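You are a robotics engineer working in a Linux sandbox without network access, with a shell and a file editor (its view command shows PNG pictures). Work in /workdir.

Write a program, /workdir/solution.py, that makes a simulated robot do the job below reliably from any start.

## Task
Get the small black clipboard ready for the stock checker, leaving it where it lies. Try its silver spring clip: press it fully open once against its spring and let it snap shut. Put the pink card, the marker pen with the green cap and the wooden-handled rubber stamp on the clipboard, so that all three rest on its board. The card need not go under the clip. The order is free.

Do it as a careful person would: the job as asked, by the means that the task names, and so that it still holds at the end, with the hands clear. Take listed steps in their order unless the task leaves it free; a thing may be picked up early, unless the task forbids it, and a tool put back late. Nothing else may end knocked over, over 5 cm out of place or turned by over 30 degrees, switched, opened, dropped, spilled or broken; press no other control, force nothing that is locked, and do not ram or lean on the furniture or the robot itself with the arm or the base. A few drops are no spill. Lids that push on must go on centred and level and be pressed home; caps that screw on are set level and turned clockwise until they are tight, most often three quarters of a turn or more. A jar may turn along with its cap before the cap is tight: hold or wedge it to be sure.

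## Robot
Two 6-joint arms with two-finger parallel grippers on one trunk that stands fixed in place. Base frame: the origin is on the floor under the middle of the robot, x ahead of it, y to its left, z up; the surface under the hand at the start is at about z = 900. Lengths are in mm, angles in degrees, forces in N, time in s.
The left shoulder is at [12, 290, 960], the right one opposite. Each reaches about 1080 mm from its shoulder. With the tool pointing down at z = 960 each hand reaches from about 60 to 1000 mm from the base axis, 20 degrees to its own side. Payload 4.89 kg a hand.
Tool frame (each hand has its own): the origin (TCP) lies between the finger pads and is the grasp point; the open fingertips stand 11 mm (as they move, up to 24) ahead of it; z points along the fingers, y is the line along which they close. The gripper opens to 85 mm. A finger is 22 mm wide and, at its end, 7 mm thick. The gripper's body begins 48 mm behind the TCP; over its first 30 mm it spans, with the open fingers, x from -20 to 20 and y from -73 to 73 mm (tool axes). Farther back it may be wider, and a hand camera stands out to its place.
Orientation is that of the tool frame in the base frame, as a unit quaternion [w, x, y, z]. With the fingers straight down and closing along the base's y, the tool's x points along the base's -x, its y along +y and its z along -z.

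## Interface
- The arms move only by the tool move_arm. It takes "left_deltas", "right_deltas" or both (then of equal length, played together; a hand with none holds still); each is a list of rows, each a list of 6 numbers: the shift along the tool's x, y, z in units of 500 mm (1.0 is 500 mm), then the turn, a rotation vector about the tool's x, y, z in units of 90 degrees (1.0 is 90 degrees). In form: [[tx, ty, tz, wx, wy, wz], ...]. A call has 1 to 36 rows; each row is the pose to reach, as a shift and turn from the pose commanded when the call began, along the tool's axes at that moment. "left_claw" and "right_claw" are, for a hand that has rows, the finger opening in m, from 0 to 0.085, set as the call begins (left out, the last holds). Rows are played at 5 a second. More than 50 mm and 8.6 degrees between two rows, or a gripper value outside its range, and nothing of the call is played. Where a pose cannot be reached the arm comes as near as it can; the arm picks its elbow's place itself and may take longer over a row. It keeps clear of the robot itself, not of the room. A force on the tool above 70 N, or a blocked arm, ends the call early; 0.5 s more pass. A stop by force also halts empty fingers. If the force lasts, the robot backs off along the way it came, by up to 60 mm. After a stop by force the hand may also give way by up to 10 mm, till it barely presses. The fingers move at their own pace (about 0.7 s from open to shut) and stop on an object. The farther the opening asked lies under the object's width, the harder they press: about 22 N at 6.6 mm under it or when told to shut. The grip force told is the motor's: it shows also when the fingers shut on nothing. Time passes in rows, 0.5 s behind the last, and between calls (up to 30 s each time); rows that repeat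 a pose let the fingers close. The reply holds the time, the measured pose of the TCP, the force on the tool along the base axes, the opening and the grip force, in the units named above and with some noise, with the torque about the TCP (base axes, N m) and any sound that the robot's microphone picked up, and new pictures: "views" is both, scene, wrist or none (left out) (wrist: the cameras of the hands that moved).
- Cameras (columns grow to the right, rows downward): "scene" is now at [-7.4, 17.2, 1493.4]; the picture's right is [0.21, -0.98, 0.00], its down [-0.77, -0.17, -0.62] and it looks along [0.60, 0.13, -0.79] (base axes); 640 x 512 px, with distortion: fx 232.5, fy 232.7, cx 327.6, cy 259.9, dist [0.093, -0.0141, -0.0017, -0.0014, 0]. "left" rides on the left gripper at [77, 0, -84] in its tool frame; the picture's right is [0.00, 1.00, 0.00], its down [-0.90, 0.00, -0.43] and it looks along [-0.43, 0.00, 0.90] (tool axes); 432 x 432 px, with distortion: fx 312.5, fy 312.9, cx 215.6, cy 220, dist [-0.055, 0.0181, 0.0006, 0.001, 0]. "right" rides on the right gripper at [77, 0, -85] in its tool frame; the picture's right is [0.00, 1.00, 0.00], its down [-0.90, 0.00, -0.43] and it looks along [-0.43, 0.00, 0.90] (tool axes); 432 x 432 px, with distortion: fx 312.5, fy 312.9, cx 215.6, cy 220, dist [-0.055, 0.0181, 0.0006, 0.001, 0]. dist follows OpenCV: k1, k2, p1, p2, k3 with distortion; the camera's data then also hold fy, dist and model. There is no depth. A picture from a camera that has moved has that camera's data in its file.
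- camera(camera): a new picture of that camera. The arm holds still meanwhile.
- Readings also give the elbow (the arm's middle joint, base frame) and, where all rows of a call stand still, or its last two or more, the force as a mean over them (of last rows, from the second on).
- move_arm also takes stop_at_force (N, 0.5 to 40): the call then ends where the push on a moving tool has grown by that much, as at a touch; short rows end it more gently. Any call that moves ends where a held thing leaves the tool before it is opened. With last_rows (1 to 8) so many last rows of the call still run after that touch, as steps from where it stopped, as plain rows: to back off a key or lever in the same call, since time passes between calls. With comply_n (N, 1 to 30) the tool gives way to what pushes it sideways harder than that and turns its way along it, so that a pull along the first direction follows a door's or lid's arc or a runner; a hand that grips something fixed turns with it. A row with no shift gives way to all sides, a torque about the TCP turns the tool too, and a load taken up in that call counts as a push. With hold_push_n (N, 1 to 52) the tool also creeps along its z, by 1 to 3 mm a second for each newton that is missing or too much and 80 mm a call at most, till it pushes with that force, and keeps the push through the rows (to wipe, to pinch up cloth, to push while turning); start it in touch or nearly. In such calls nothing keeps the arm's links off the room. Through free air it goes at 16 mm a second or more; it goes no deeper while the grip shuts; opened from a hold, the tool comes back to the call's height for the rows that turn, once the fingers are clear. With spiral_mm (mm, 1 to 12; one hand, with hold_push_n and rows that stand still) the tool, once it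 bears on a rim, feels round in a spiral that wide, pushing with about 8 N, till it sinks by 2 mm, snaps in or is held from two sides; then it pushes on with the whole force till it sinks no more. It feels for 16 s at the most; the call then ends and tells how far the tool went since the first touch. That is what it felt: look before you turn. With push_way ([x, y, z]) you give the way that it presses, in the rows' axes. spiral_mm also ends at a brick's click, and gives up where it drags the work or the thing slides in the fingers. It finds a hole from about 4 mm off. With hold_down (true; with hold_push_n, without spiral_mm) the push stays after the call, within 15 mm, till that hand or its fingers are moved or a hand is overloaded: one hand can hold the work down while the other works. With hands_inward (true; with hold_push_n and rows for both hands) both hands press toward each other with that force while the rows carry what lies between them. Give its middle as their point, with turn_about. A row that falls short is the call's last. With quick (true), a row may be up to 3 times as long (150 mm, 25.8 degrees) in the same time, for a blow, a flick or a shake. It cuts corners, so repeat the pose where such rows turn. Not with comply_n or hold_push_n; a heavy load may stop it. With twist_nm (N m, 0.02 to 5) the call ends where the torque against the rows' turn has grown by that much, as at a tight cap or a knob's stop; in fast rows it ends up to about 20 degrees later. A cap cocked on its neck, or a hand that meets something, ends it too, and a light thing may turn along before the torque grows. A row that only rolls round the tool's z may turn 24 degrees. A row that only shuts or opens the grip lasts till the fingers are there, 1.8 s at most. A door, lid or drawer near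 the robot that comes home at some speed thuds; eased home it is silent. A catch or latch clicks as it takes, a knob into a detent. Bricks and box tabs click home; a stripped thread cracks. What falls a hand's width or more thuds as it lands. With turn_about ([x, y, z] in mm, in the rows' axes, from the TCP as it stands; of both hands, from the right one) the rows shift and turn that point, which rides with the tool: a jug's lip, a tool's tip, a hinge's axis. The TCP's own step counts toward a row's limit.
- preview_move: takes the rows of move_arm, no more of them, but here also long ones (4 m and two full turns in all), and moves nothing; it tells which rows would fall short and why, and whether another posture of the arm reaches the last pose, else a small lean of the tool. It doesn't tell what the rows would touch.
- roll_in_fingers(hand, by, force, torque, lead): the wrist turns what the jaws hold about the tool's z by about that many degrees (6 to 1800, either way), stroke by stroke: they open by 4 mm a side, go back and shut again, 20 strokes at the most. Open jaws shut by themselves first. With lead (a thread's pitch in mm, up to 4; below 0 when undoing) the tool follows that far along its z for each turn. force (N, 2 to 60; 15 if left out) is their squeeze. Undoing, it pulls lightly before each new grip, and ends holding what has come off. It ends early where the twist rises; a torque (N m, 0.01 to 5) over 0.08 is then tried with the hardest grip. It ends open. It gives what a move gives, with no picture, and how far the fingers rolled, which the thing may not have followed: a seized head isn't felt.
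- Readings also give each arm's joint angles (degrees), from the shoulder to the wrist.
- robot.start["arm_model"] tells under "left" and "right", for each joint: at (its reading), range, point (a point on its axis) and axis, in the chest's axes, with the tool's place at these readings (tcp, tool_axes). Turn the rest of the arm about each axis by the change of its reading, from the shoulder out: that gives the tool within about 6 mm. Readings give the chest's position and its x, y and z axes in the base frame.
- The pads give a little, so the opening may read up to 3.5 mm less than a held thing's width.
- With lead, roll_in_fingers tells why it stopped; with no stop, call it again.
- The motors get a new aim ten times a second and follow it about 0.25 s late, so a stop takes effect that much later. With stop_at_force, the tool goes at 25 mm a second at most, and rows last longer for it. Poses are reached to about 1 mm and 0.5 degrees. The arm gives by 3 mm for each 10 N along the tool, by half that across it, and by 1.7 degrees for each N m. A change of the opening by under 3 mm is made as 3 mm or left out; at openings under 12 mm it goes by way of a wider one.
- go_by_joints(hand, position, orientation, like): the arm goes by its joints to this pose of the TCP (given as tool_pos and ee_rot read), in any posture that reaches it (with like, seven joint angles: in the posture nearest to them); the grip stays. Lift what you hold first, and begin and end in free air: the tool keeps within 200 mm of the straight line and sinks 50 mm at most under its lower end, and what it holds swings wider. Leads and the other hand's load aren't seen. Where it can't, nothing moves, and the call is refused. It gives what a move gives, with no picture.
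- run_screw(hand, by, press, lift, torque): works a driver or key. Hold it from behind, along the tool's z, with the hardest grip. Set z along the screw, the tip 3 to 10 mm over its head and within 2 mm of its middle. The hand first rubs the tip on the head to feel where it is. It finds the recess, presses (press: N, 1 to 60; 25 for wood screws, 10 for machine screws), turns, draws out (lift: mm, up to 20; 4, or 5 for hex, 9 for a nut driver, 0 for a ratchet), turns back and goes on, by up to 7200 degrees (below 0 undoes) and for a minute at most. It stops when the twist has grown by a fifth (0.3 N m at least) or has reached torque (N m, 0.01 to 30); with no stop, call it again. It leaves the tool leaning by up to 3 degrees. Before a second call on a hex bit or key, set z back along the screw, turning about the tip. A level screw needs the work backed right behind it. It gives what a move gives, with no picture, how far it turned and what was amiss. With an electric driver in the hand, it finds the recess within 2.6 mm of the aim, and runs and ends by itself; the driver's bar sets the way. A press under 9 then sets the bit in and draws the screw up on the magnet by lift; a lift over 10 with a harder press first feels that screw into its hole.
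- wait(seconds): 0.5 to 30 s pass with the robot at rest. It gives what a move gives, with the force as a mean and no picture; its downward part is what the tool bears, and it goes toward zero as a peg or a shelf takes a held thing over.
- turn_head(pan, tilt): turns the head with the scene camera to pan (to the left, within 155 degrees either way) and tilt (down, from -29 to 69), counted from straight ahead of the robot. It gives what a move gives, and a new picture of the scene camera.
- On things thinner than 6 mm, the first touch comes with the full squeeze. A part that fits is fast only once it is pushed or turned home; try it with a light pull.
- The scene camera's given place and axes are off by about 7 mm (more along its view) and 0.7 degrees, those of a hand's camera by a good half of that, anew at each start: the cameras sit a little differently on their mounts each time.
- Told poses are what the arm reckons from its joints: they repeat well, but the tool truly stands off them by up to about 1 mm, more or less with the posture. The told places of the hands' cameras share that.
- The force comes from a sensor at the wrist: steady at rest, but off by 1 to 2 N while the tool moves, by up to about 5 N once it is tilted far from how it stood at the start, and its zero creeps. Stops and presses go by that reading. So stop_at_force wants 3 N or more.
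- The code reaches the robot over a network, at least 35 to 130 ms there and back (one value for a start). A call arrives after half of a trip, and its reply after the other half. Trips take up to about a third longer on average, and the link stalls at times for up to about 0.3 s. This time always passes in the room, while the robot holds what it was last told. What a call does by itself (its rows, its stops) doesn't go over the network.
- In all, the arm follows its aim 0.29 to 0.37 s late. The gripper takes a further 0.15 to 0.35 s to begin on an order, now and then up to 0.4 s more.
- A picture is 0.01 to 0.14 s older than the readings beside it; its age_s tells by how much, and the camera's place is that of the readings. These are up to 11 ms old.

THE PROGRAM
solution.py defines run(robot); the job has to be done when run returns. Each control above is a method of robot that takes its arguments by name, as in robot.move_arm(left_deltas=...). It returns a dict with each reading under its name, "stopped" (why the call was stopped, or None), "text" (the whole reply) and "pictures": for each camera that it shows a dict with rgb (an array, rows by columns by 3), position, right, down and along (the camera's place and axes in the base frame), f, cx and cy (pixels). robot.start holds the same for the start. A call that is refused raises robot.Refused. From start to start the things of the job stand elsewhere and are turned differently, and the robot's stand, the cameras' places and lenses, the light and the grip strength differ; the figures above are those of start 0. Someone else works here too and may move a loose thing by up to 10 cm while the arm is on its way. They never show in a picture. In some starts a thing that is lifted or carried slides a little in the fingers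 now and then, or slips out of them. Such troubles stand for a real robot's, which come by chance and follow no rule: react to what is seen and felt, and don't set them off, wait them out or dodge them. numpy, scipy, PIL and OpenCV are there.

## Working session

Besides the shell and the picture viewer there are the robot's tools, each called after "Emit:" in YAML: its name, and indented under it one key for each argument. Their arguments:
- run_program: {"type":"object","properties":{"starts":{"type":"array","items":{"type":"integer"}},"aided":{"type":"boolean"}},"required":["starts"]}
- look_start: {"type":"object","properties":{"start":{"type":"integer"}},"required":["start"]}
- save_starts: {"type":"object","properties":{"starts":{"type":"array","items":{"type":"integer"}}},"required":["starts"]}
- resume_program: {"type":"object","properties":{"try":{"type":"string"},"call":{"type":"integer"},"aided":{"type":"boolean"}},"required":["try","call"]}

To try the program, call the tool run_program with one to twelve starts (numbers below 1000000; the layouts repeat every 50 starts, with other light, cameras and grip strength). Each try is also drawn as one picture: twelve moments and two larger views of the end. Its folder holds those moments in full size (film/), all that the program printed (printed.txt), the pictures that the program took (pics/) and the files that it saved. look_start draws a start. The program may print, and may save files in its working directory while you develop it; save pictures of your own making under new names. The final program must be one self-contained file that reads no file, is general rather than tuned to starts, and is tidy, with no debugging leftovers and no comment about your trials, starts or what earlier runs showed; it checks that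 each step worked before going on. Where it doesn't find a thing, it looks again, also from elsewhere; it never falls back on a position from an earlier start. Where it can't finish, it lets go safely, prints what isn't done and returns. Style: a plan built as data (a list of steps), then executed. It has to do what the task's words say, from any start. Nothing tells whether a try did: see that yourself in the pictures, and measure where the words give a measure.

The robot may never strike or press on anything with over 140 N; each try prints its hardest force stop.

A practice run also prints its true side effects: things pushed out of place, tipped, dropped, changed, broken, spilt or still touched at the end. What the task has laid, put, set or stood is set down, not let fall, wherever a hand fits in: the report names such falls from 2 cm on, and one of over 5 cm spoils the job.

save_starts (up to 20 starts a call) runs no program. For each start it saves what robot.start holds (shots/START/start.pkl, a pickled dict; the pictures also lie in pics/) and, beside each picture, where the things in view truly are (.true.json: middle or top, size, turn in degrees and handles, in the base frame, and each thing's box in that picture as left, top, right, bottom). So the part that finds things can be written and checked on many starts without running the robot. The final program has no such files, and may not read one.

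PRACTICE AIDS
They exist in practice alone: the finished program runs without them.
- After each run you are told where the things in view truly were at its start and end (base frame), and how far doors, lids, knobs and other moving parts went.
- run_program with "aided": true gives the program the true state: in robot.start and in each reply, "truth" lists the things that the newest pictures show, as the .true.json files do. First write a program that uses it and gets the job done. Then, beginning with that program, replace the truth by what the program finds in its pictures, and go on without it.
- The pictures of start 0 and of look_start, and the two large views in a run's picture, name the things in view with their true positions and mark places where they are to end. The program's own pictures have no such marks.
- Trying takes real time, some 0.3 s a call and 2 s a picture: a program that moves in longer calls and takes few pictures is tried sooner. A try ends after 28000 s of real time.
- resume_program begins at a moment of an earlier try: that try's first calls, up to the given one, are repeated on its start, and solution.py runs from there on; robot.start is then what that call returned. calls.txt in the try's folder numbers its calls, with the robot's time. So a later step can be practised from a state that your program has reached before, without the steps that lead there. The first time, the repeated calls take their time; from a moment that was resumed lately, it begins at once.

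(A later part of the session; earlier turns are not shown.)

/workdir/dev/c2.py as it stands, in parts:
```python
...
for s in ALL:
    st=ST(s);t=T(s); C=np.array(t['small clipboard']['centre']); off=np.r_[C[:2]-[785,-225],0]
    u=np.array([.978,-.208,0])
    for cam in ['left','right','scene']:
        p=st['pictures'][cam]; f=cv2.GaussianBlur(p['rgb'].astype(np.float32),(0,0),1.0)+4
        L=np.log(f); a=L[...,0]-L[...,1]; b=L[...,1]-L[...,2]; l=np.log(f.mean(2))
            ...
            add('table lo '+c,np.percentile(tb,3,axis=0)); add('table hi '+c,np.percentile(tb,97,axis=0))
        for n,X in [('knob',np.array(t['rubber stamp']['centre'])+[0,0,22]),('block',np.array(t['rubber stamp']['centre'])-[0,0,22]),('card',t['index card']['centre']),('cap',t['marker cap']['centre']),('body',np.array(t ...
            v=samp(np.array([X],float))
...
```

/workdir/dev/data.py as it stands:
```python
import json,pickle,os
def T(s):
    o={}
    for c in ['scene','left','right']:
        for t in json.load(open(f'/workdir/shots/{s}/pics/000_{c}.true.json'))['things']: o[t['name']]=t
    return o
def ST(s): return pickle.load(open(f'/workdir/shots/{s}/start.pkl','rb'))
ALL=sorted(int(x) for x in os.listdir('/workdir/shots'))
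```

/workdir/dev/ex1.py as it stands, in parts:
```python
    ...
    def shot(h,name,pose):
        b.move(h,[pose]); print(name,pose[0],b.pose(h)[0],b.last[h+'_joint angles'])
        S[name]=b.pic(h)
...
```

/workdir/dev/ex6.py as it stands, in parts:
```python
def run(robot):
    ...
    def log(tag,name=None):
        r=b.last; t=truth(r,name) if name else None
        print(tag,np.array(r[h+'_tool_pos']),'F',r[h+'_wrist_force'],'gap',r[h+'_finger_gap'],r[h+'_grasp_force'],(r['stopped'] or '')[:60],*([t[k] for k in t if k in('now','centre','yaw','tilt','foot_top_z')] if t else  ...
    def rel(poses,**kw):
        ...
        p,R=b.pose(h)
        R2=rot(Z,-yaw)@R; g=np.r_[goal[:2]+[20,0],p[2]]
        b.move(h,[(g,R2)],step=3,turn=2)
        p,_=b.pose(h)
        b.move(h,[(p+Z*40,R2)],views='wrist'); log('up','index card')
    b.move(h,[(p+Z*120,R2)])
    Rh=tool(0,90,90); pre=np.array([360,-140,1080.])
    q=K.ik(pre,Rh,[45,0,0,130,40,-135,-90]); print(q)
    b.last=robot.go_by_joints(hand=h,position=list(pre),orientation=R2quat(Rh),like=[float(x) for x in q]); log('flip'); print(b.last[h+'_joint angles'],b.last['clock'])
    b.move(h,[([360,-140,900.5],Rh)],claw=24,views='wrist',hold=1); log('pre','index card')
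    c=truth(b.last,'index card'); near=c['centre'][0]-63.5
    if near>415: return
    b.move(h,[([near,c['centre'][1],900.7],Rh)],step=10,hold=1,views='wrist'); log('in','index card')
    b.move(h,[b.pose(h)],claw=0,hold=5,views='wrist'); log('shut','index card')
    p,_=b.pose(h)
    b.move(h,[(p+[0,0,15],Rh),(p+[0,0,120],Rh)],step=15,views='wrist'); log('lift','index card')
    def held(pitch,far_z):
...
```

```bash
mkdir -p /workdir/src; cd /workdir; cat > src/a_geometry.py <<'E'
"""Get the clipboard ready: try its clip, then lay the card, the marker and the stamp on its board.

Lengths are in mm, angles in degrees and forces in N, all in the robot's base frame.
The job is the list PLAN at the end of this file; run() works through it.
"""
from dataclasses import dataclass, replace
from itertools import product

import cv2
import numpy as np
from scipy.optimize import least_squares
from scipy.spatial.transform import Rotation

BENCH = 900.0                   # height of the bench top
BOARD_TOP = BENCH + 12.0        # height of the clipboard's board
X, Y, Z = np.eye(3)


class Trouble(Exception):
    """A step did not go as it should; it may be tried again after a new look."""


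# ---------------------------------------------------------------- geometry

def turn(axis, degrees):
    return Rotation.from_rotvec(np.asarray(axis, float) * np.radians(degrees)).as_matrix()


def wrap(degrees, period=360):
    return (degrees + period / 2) % period - period / 2


def heading(degrees):
    return turn(Z, degrees) @ X


def bearing(vector):
    return np.degrees(np.arctan2(vector[1], vector[0]))


def at_height(point, z):
    return np.array([point[0], point[1], z], float)


def apart(a, b):
    """Level distance between two points."""
    return np.hypot(a[0] - b[0], a[1] - b[1])


def attitude(yaw, lean=0, roll=0):
    """Tool axes: fingers down, leaned towards the bearing yaw, then rolled about themselves."""
    return turn(Z, yaw) @ turn(Y, 180 - lean) @ turn(Z, roll)


def fingertip(gap):
    """How far the fingertips stand ahead of the TCP at this opening."""
    return np.sqrt(57.5 ** 2 - (gap / 2 - 5.6) ** 2) - 33.2


@dataclass(frozen=True)
class Spot:
    """Where a thing rests: the middle of its footprint and the bearing of its long side."""
    x: float
    y: float
    z: float
    yaw: float = 0.0

    @property
    def middle(self):
        return np.array([self.x, self.y, self.z])

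    def place(self, points):
        return np.asarray(points, float) @ turn(Z, self.yaw).T + self.middle

    def local(self, points):
        return (np.asarray(points, float) - self.middle) @ turn(Z, self.yaw)

    def moved(self, along=0, across=0, up=0, yaw=0):
        return Spot(*self.place([along, across, up]), self.yaw + yaw)


def box(xs, ys, zs):
    return np.array(list(product(xs, ys, zs)), float)


def lathe(profile):
    """Points on a body turned about z, from its (radius, height) profile."""
    return np.array([radius * heading(a) + height * Z for radius, height in profile for a in range(0, 360, 20)])


E
cat > src/b_vision.py <<'E'
# ---------------------------------------------------------------- the things

@dataclass(frozen=True, eq=False)
class Thing:
    """A thing as convex parts, each with the colour layer that it shows in."""
    name: str
    parts: tuple
    period: int                 # the turn after which it looks the same
    blob: tuple                 # a point of the first part, and the radius of one colour around it


def marker_part(radius, start, end):
    return lathe([(radius, start), (radius, end)]) @ turn(Y, 90).T + 8.7 * Z


CARD_LENGTH, CARD_WIDTH, CARD_THICKNESS = 127.0, 76.0, 2.0
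KNOB_HEIGHT, KNOB_WIDTH, MARKER_WIDTH = 61.0, 31.0, 16.5
JAW_EDGE = 48.0                 # from the board's middle to the clip's jaw
STAMP_PARTS = (np.vstack([box((-31, 31), (-16, 16), (5, 19)), box((-29, 29), (-14, 14), (3, 22))]),
               lathe([(7.5, 22), (7.3, 35)]),
               lathe([(7.3, 35), (11.7, 45.5), (14.5, 54), (15.5, 61), (14, 68), (9, 73.5), (0, 78)]))

CARD = Thing("card", (("pink", box((-63.5, 63.5), (-38, 38), (0, 2))),), 180, (2 * Z, 35))
MARKER = Thing("marker", (("green", marker_part(9, -70, -25)), ("white", marker_part(8.3, -25, 70))),
               360, (-47.5 * X + 9 * Z, 9))
STAMP = Thing("stamp", tuple(("stamp", part) for part in STAMP_PARTS), 180, (15 * Z, 18))
CLIPBOARD = Thing("clipboard",
                  (("board", box((-99.5, 99.5), (-54.5, 54.5), (2, 11))),
                   ("silver", np.vstack([box([JAW_EDGE], (-30, 30), [13]), box([78], (-30, 30), [23])])),
                   ("silver", np.vstack([box([78], (-20, 20), [23]), box([99], (-20, 20), [31])]))),
                  360, (12 * Z, 50))


# ---------------------------------------------------------------- seeing

def ramp(values, zero, one):
    return np.clip((values - zero) / (one - zero), 0, 1)


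def colour_layers(rgb):
    """How much each pixel looks like each material, judged against the bench's wood in the same picture."""
    smooth = cv2.GaussianBlur(rgb.astype(np.float32), (0, 0), 1.0) + 4
    red, green, blue = np.moveaxis(np.log(smooth), 2, 0)
    light = np.log(smooth.mean(axis=2))
    yellow = green - blue
    ruddy = red - green - 0.5 * yellow
    wood = (yellow > 0.2) & (yellow < 0.75) & (ruddy > -0.12) & (ruddy < 0.1)
    if wood.sum() < 100:
        wood = np.ones_like(wood)
    wood &= light >= np.percentile(light[wood], 60)
    light, yellow, ruddy = (channel - np.median(channel[wood]) for channel in (light, yellow, ruddy))

    woody = ramp(yellow, -0.26, -0.14) * ramp(yellow, 0.34, 0.24)
    grey = ramp(yellow, -0.1, -0.28) * ramp(np.abs(ruddy - 0.03), 0.25, 0.15)
    layers = {
        "light": light,
        "bench": woody * ramp(ruddy, 0.08, 0.04) * ramp(ruddy, -0.2, -0.12) * ramp(light, -1.2, -0.9),
        "pink": ramp(ruddy, 0.12, 0.38) * ramp(yellow, -0.1, -0.25),
        "green": ramp(ruddy, -0.15, -0.65),
        "white": grey * ramp(light, -1.0, -0.55),
        "silver": grey * ramp(light, -1.35, -1.0),
        "stamp": woody * ramp(ruddy, 0.025, 0.085) * ramp(ruddy, 0.3, 0.2) * ramp(light, -1.6, -1.2),
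    }
    layers["stamp"] = np.maximum(layers["stamp"], 0.4 * layers["white"])        # its label is white
    dark = ramp(light, -0.7, -1.15) * ramp(yellow, 0.0, -0.2)
    covered = np.max([layers[name] for name in ("pink", "green", "white", "stamp")], axis=0)
    layers["dark"], layers["board"] = dark, np.maximum(dark, 0.5 * covered)
    return layers


def gripper_parts(gap):
    """Rough convex parts of the gripper in tool axes."""
    half, tip = gap / 2, fingertip(gap)
    finger = box((-13, 13), (half - 2, half + 13), (tip - 40, tip + 2))
    links = np.vstack([box((-16, 16), (half - 2, half + 34), [tip - 36]), box((-22, 22), (8, 75), [-56])])
    palm = box((-24, 24), (-40, 40), (-56, -47))
    return [finger, links, finger * [1, -1, 1], links * [1, -1, 1], palm]


class Camera:
    """The geometry of one picture; mount is the camera's shift and turn from its told place."""

    def __init__(self, shot, mount=np.zeros(6)):
        told = np.column_stack([shot["right"], shot["down"], shot["along"]])
        self.origin = np.asarray(shot["position"]) + told @ mount[:3]
        self.axes = told @ Rotation.from_rotvec(mount[3:], degrees=True).as_matrix()
        self.focal = np.array([shot["f"], shot.get("fy", shot["f"])])
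        self.centre = np.array([shot["cx"], shot["cy"]])
        self.distortion = shot.get("dist", np.zeros(5))

    def project(self, points):
        local = (points - self.origin) @ self.axes
        depth = np.maximum(local[..., 2], 1.0)
        x, y = np.clip(local[..., 0] / depth, -1.7, 1.7), np.clip(local[..., 1] / depth, -1.7, 1.7)
        k1, k2, p1, p2, k3 = self.distortion
        r2 = np.minimum(x * x + y * y, 3.0)
        gain = 1 + r2 * (k1 + r2 * (k2 + r2 * k3))
        return self.centre + self.focal * np.stack([x * gain + 2 * p1 * x * y + p2 * (r2 + 2 * x * x),
                                                    y * gain + 2 * p2 * x * y + p1 * (r2 + 2 * y * y)], axis=-1)


def paint(canvas, pixels, value):
    hull = cv2.convexHull(np.round(pixels * 16).astype(np.int32))
    cv2.fillConvexPoly(canvas, hull, value, cv2.LINE_AA, 4)


class View(Camera):
    """One picture, with the means to find things in it."""

    def __init__(self, shot, mount=np.zeros(6), hidden=()):
        super().__init__(shot, mount)
        self.shot = shot
        self.layers = colour_layers(shot["rgb"])
        seen = np.full(shot["rgb"].shape[:2], 255, np.uint8)
        for part in hidden:
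            paint(seen, self.project(part), 0)
        self.layers["seen"] = (seen == 255).astype(np.float32)

    def sample(self, layer, points):
        """A layer's values at a grid of points; zero where they are out of sight."""
        image = (self.layers[layer] * self.layers["seen"]).astype(np.float32)
        return cv2.remap(image, self.project(points).astype(np.float32), None, cv2.INTER_LINEAR)

    def outline(self, thing, spot, margin=0):
        """The window that the thing would fill, and the share of each pixel in each of its layers."""
        parts = [(layer, self.project(spot.place(points))) for layer, points in thing.parts]
        pixels = np.vstack([part for _, part in parts])
        size = self.layers["seen"].shape[::-1]
        low = np.clip(pixels.min(axis=0) - margin - 2, 0, np.subtract(size, 1)).astype(int)
        high = np.clip(pixels.max(axis=0) + margin + 3, low + 1, size).astype(int)
        shares = {layer: np.zeros((high - low)[::-1], np.uint8) for layer, _ in parts}
        for (layer, part), (name, share) in product(parts, shares.items()):
            paint(share, part - low, 255 if name == layer else 0)
        window = np.s_[low[1]:high[1], low[0]:high[0]]
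        return window, {name: share * self.layers["seen"][window] / 255 for name, share in shares.items()}

    def support(self, thing, spot):
        """Pixels that speak for the thing being there, less those that speak against it."""
        window, shares = self.outline(thing, spot)
        return sum(np.sum(share * (2 * self.layers[name][window] - 1)) for name, share in shares.items())

    def likeness(self, thing, spot):
        """From 0 to 1: how well the thing's colours fill its outline and stop at it."""
        points = spot.place(np.vstack([points for _, points in thing.parts]))
        if np.mean(self.sample("seen", points[None])) < 0.45:
            return 0.0
        rim = int(np.clip(7 * self.focal[0] / np.linalg.norm(spot.middle - self.origin), 2, 12))
        window, shares = self.outline(thing, spot, 2 * rim)
        whole = (sum(shares.values()) > 0.3).astype(np.uint8)
        around = cv2.dilate(whole, np.ones((2 * rim + 3,) * 2, np.uint8)) - cv2.dilate(whole, np.ones((3, 3), np.uint8))

        def mean(name, weights):
            return np.sum(self.layers[name][window] * weights) / (np.sum(weights) + 1e-6)

        inside = min(mean(name, share) for name, share in shares.items())
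        return float(inside - mean(thing.parts[0][0], around * self.layers["seen"][window]))

    def blobs(self, thing, level, around, radius, count):
        """Points near `around` where a patch of the thing's main colour stands out."""
        anchor, size = thing.blob
        step = max(size / 5, 2.5)
        points = grid(around, radius + 2 * size, step, level + anchor[2])
        layer = thing.parts[0][0]
        colour = self.sample("dark" if layer == "board" else layer, points)
        strength = (cv2.GaussianBlur(colour, (0, 0), 0.6 * size / step)
                    - cv2.GaussianBlur(colour, (0, 0), 1.8 * size / step))
        peaks = (strength == cv2.dilate(strength, np.ones((11, 11), np.uint8))) & (strength > 0.1)
        peaks &= np.linalg.norm(points[..., :2] - around[:2], axis=-1) < radius + np.hypot(*anchor[:2])
        return points[peaks][np.argsort(-strength[peaks])][:count]

    def find(self, thing, level, around, radius, count=4):
        """(likeness, spot) of what may be the thing resting at this level, the best first."""
        found = []
        for point in self.blobs(thing, level, around, radius, count):
            guesses = [Spot(*point, yaw).moved(*-thing.blob[0]) for yaw in range(0, thing.period, 12)]
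            spot = fit([self], thing, max(guesses, key=lambda guess: self.support(thing, guess)))
            if thing is CLIPBOARD:
                spot = fit([self], thing, max(spot, spot.moved(yaw=180), key=lambda s: self.support(thing, s)))
            found.append((self.likeness(thing, spot), spot))
        return sorted(found, key=lambda entry: -entry[0])


def grid(around, radius, step, z):
    """Level square of points: x grows with the row, y with the column."""
    span = np.arange(-radius, radius + step, step)
    xs, ys = np.meshgrid(around[0] + span, around[1] + span, indexing="ij")
    return np.stack([xs, ys, np.full_like(xs, z)], axis=-1)


def fit(views, thing, spot, free_height=False):
    """Shift and turn the thing, in ever finer steps, until its outline suits the views best."""
    def support(candidate):
        return sum(view.support(thing, candidate) for view in views)

    ways = [(1, 0, 0, 0), (0, 1, 0, 0), (0, 0, 0, 1), (0, 0.8, 0, 1), (0, -0.8, 0, 1)]
    ways += [(0, 0, 1, 0)] if free_height else []
    best = support(spot)
    for step in (8, 4, 2, 1, 0.5, 0.25):
        for _ in range(12):
            before = best
            for way, sign in product(ways, (step, -step)):
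                candidate = spot.moved(*np.multiply(way, sign))
                value = support(candidate)
                if value > best:
                    best, spot = value, candidate
            if best == before:
                break
    return replace(spot, yaw=wrap(spot.yaw, thing.period))


E
cat > dev/t1.py <<'E'
import sys,time; sys.path.insert(0,'dev')
exec(open('src/a_geometry.py').read()+open('src/b_vision.py').read())
from data import *
np.set_printoptions(precision=2,suppress=True,linewidth=170)
def true_spot(t,th):
    if th is CARD: c=t['index card']; return Spot(*c['centre'][:2],900,c['yaw'])
    if th is STAMP: c=t['rubber stamp']; return Spot(*c['centre'][:2],900,c['yaw'])
    if th is CLIPBOARD: c=t['small clipboard']; return Spot(*c['centre'][:2],900,c['yaw']+90)
    c=t['marker pen']['centre']; return Spot(c[0],c[1]-7.3,900,90)
if __name__=='__main__':
  R={}
  for s in ALL:
    st=ST(s);t=T(s)
    for cam in sys.argv[1:]:
        hid=[]
        if cam!='scene': hid=[p@attitude(0).T+st[cam+'_tool_pos'] for p in gripper_parts(85)]
        v=View(st['pictures'][cam],hidden=hid)
        for th in (CARD,MARKER,STAMP,CLIPBOARD):
            ts=true_spot(t,th); t0=time.time()
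            f=v.find(th,900,np.array([750,0,900.]),600,8 if cam=='scene' else 4); dt=time.time()-t0
            vis=np.mean(v.sample('seen',ts.place(np.vstack([p for _,p in th.parts]))[None]))
            good=[(q,sp) for q,sp in f if apart(sp.middle,ts.middle)<35]; bad=[(q,sp) for q,sp in f if apart(sp.middle,ts.middle)>=35]
            r=R.setdefault((cam,th.name),dict(e=[],miss=[],bad=[],t=[])); r['t'].append(dt)
            if bad: r['bad'].append((round(bad[0][0],2),s,int(bad[0][1].x),int(bad[0][1].y)))
            if vis>.8:
                if good: q,sp=good[0]; r['e'].append([q,sp.x-ts.x,sp.y-ts.y,wrap(sp.yaw-ts.yaw,th.period),s])
                else: r['miss'].append(s)
  for k,r in R.items():
    print(k,'n',len(r['e']),'miss',r['miss'],'t %.2f'%np.mean(r['t']),'worst false',sorted(r['bad'])[::-1][:4])
    if r['e']:
        e=np.array(r['e']); print('    mean',e.mean(0)[:4],'sd',e.std(0)[:4],'maxabs',abs(e).max(0)[1:4],'low q',[(round(float(a[0]),2),int(a[4])) for a in e[np.argsort(e[:,0])[:5]]])
E
python3 dev/t1.py left right scene
```

```text
('left', 'card') n 0 miss [] t 0.07 worst false [(0.77, 5, 737, 84), (0.75, 28, 734, -11), (0.69, 1, 733, 45), (0.67, 58, 730, 35)]
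('left', 'marker') n 39 miss [] t 0.08 worst false []
    mean [ 0.84  0.18  0.89 -0.15] sd [0.04 4.62 2.74 0.51] maxabs [16.55  8.8   1.5 ] low q [(0.66, 1), (0.77, 29), (0.79, 19), (0.8, 57), (0.8, 58)]
('left', 'stamp') n 21 miss [] t 0.16 worst false [(0.89, 20, 389, 381), (0.61, 0, 425, 130), (0.57, 27, 411, 352), (0.56, 66, 422, 113)]
    mean [ 0.79 -1.57 -0.33  0.26] sd [0.06 5.42 2.38 2.41] maxabs [19.9  5.   6. ] low q [(0.68, 62), (0.68, 67), (0.73, 68), (0.73, 8), (0.75, 18)]
('left', 'clipboard') n 0 miss [] t 0.10 worst false [(0.41, 27, 365, 96), (0.41, 8, 421, 115), (0.39, 57, 344, 114), (0.38, 56, 357, 104)]
('right', 'card') n 36 miss [] t 0.03 worst false [(0.28, 11, 715, -1), (0.0, 69, 596, 149), (0.0, 66, 580, 70), (0.0, 63, 594, 43)]
    mean [ 0.97 -0.55  0.3  -0.02] sd [0.02 2.77 3.02 0.43] maxabs [5.95 9.18 0.75] low q [(0.91, 11), (0.93, 8), (0.95, 27), (0.95, 5), (0.96, 60)]
('right', 'marker') n 0 miss [] t 0.02 worst false []
('right', 'stamp') n 0 miss [] t 0.16 worst false [(0.77, 63, 349, -376), (0.76, 66, 357, -364), (0.73, 52, 365, -317), (0.73, 51, 393, -304)]
('right', 'clipboard') n 26 miss [4, 50] t 0.17 worst false [(0.39, 27, 354, -229), (0.33, 26, 384, -359), (0.32, 69, 344, -186), (0.31, 57, 358, -224)]
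    mean [ 0.74 -2.5   2.29  1.69] sd [ 0.15  4.79  6.31 11.22] maxabs [ 9.49 30.26 57.75] low q [(0.0, 25), (0.65, 54), (0.66, 2), (0.71, 18), (0.71, 62)]
('scene', 'card') n 50 miss [] t 0.08 worst false [(0.3, 55, 280, -205), (0.3, 4, 550, -256), (0.27, 14, 678, 97), (0.26, 65, 724, 42)]
    mean [ 0.91  1.68  0.85 -0.01] sd [ 0.02 10.04  8.51  0.78] maxabs [25.58 28.82  2.  ] low q [(0.83, 21), (0.86, 60), (0.87, 6), (0.88, 61), (0.88, 64)]
('scene', 'marker') n 50 miss [] t 0.07 worst false [(0.45, 18, 531, 236), (-0.0, 29, 189, -367)]
    mean [ 0.65  0.91  6.31 -1.04] sd [ 0.04 10.67  7.73  0.98] maxabs [22.64 23.37  3.  ] low q [(0.55, 62), (0.56, 65), (0.57, 6), (0.57, 66), (0.58, 52)]
('scene', 'stamp') n 47 miss [25, 59, 61] t 0.29 worst false [(0.65, 6, 1020, 487), (0.63, 0, 1004, 192), (0.61, 12, 208, -198), (0.57, 20, 891, 502)]
    mean [ 0.72 -2.86  1.   -4.95] sd [ 0.09 14.63  9.09 20.85] maxabs [29.77 22.1  87.5 ] low q [(0.41, 56), (0.42, 9), (0.57, 21), (0.58, 54), (0.59, 16)]
('scene', 'clipboard') n 49 miss [53] t 0.51 worst false [(0.72, 53, 871, -230), (0.29, 11, 1034, 442), (0.28, 59, 1108, 291), (0.27, 21, 991, 240)]
    mean [0.63 2.57 0.72 2.36] sd [ 0.19 12.82 10.67 20.81] maxabs [ 32.16  33.17 146.5 ] low q [(-0.57, 1), (0.27, 61), (0.35, 21), (0.54, 54), (0.55, 12)]
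```

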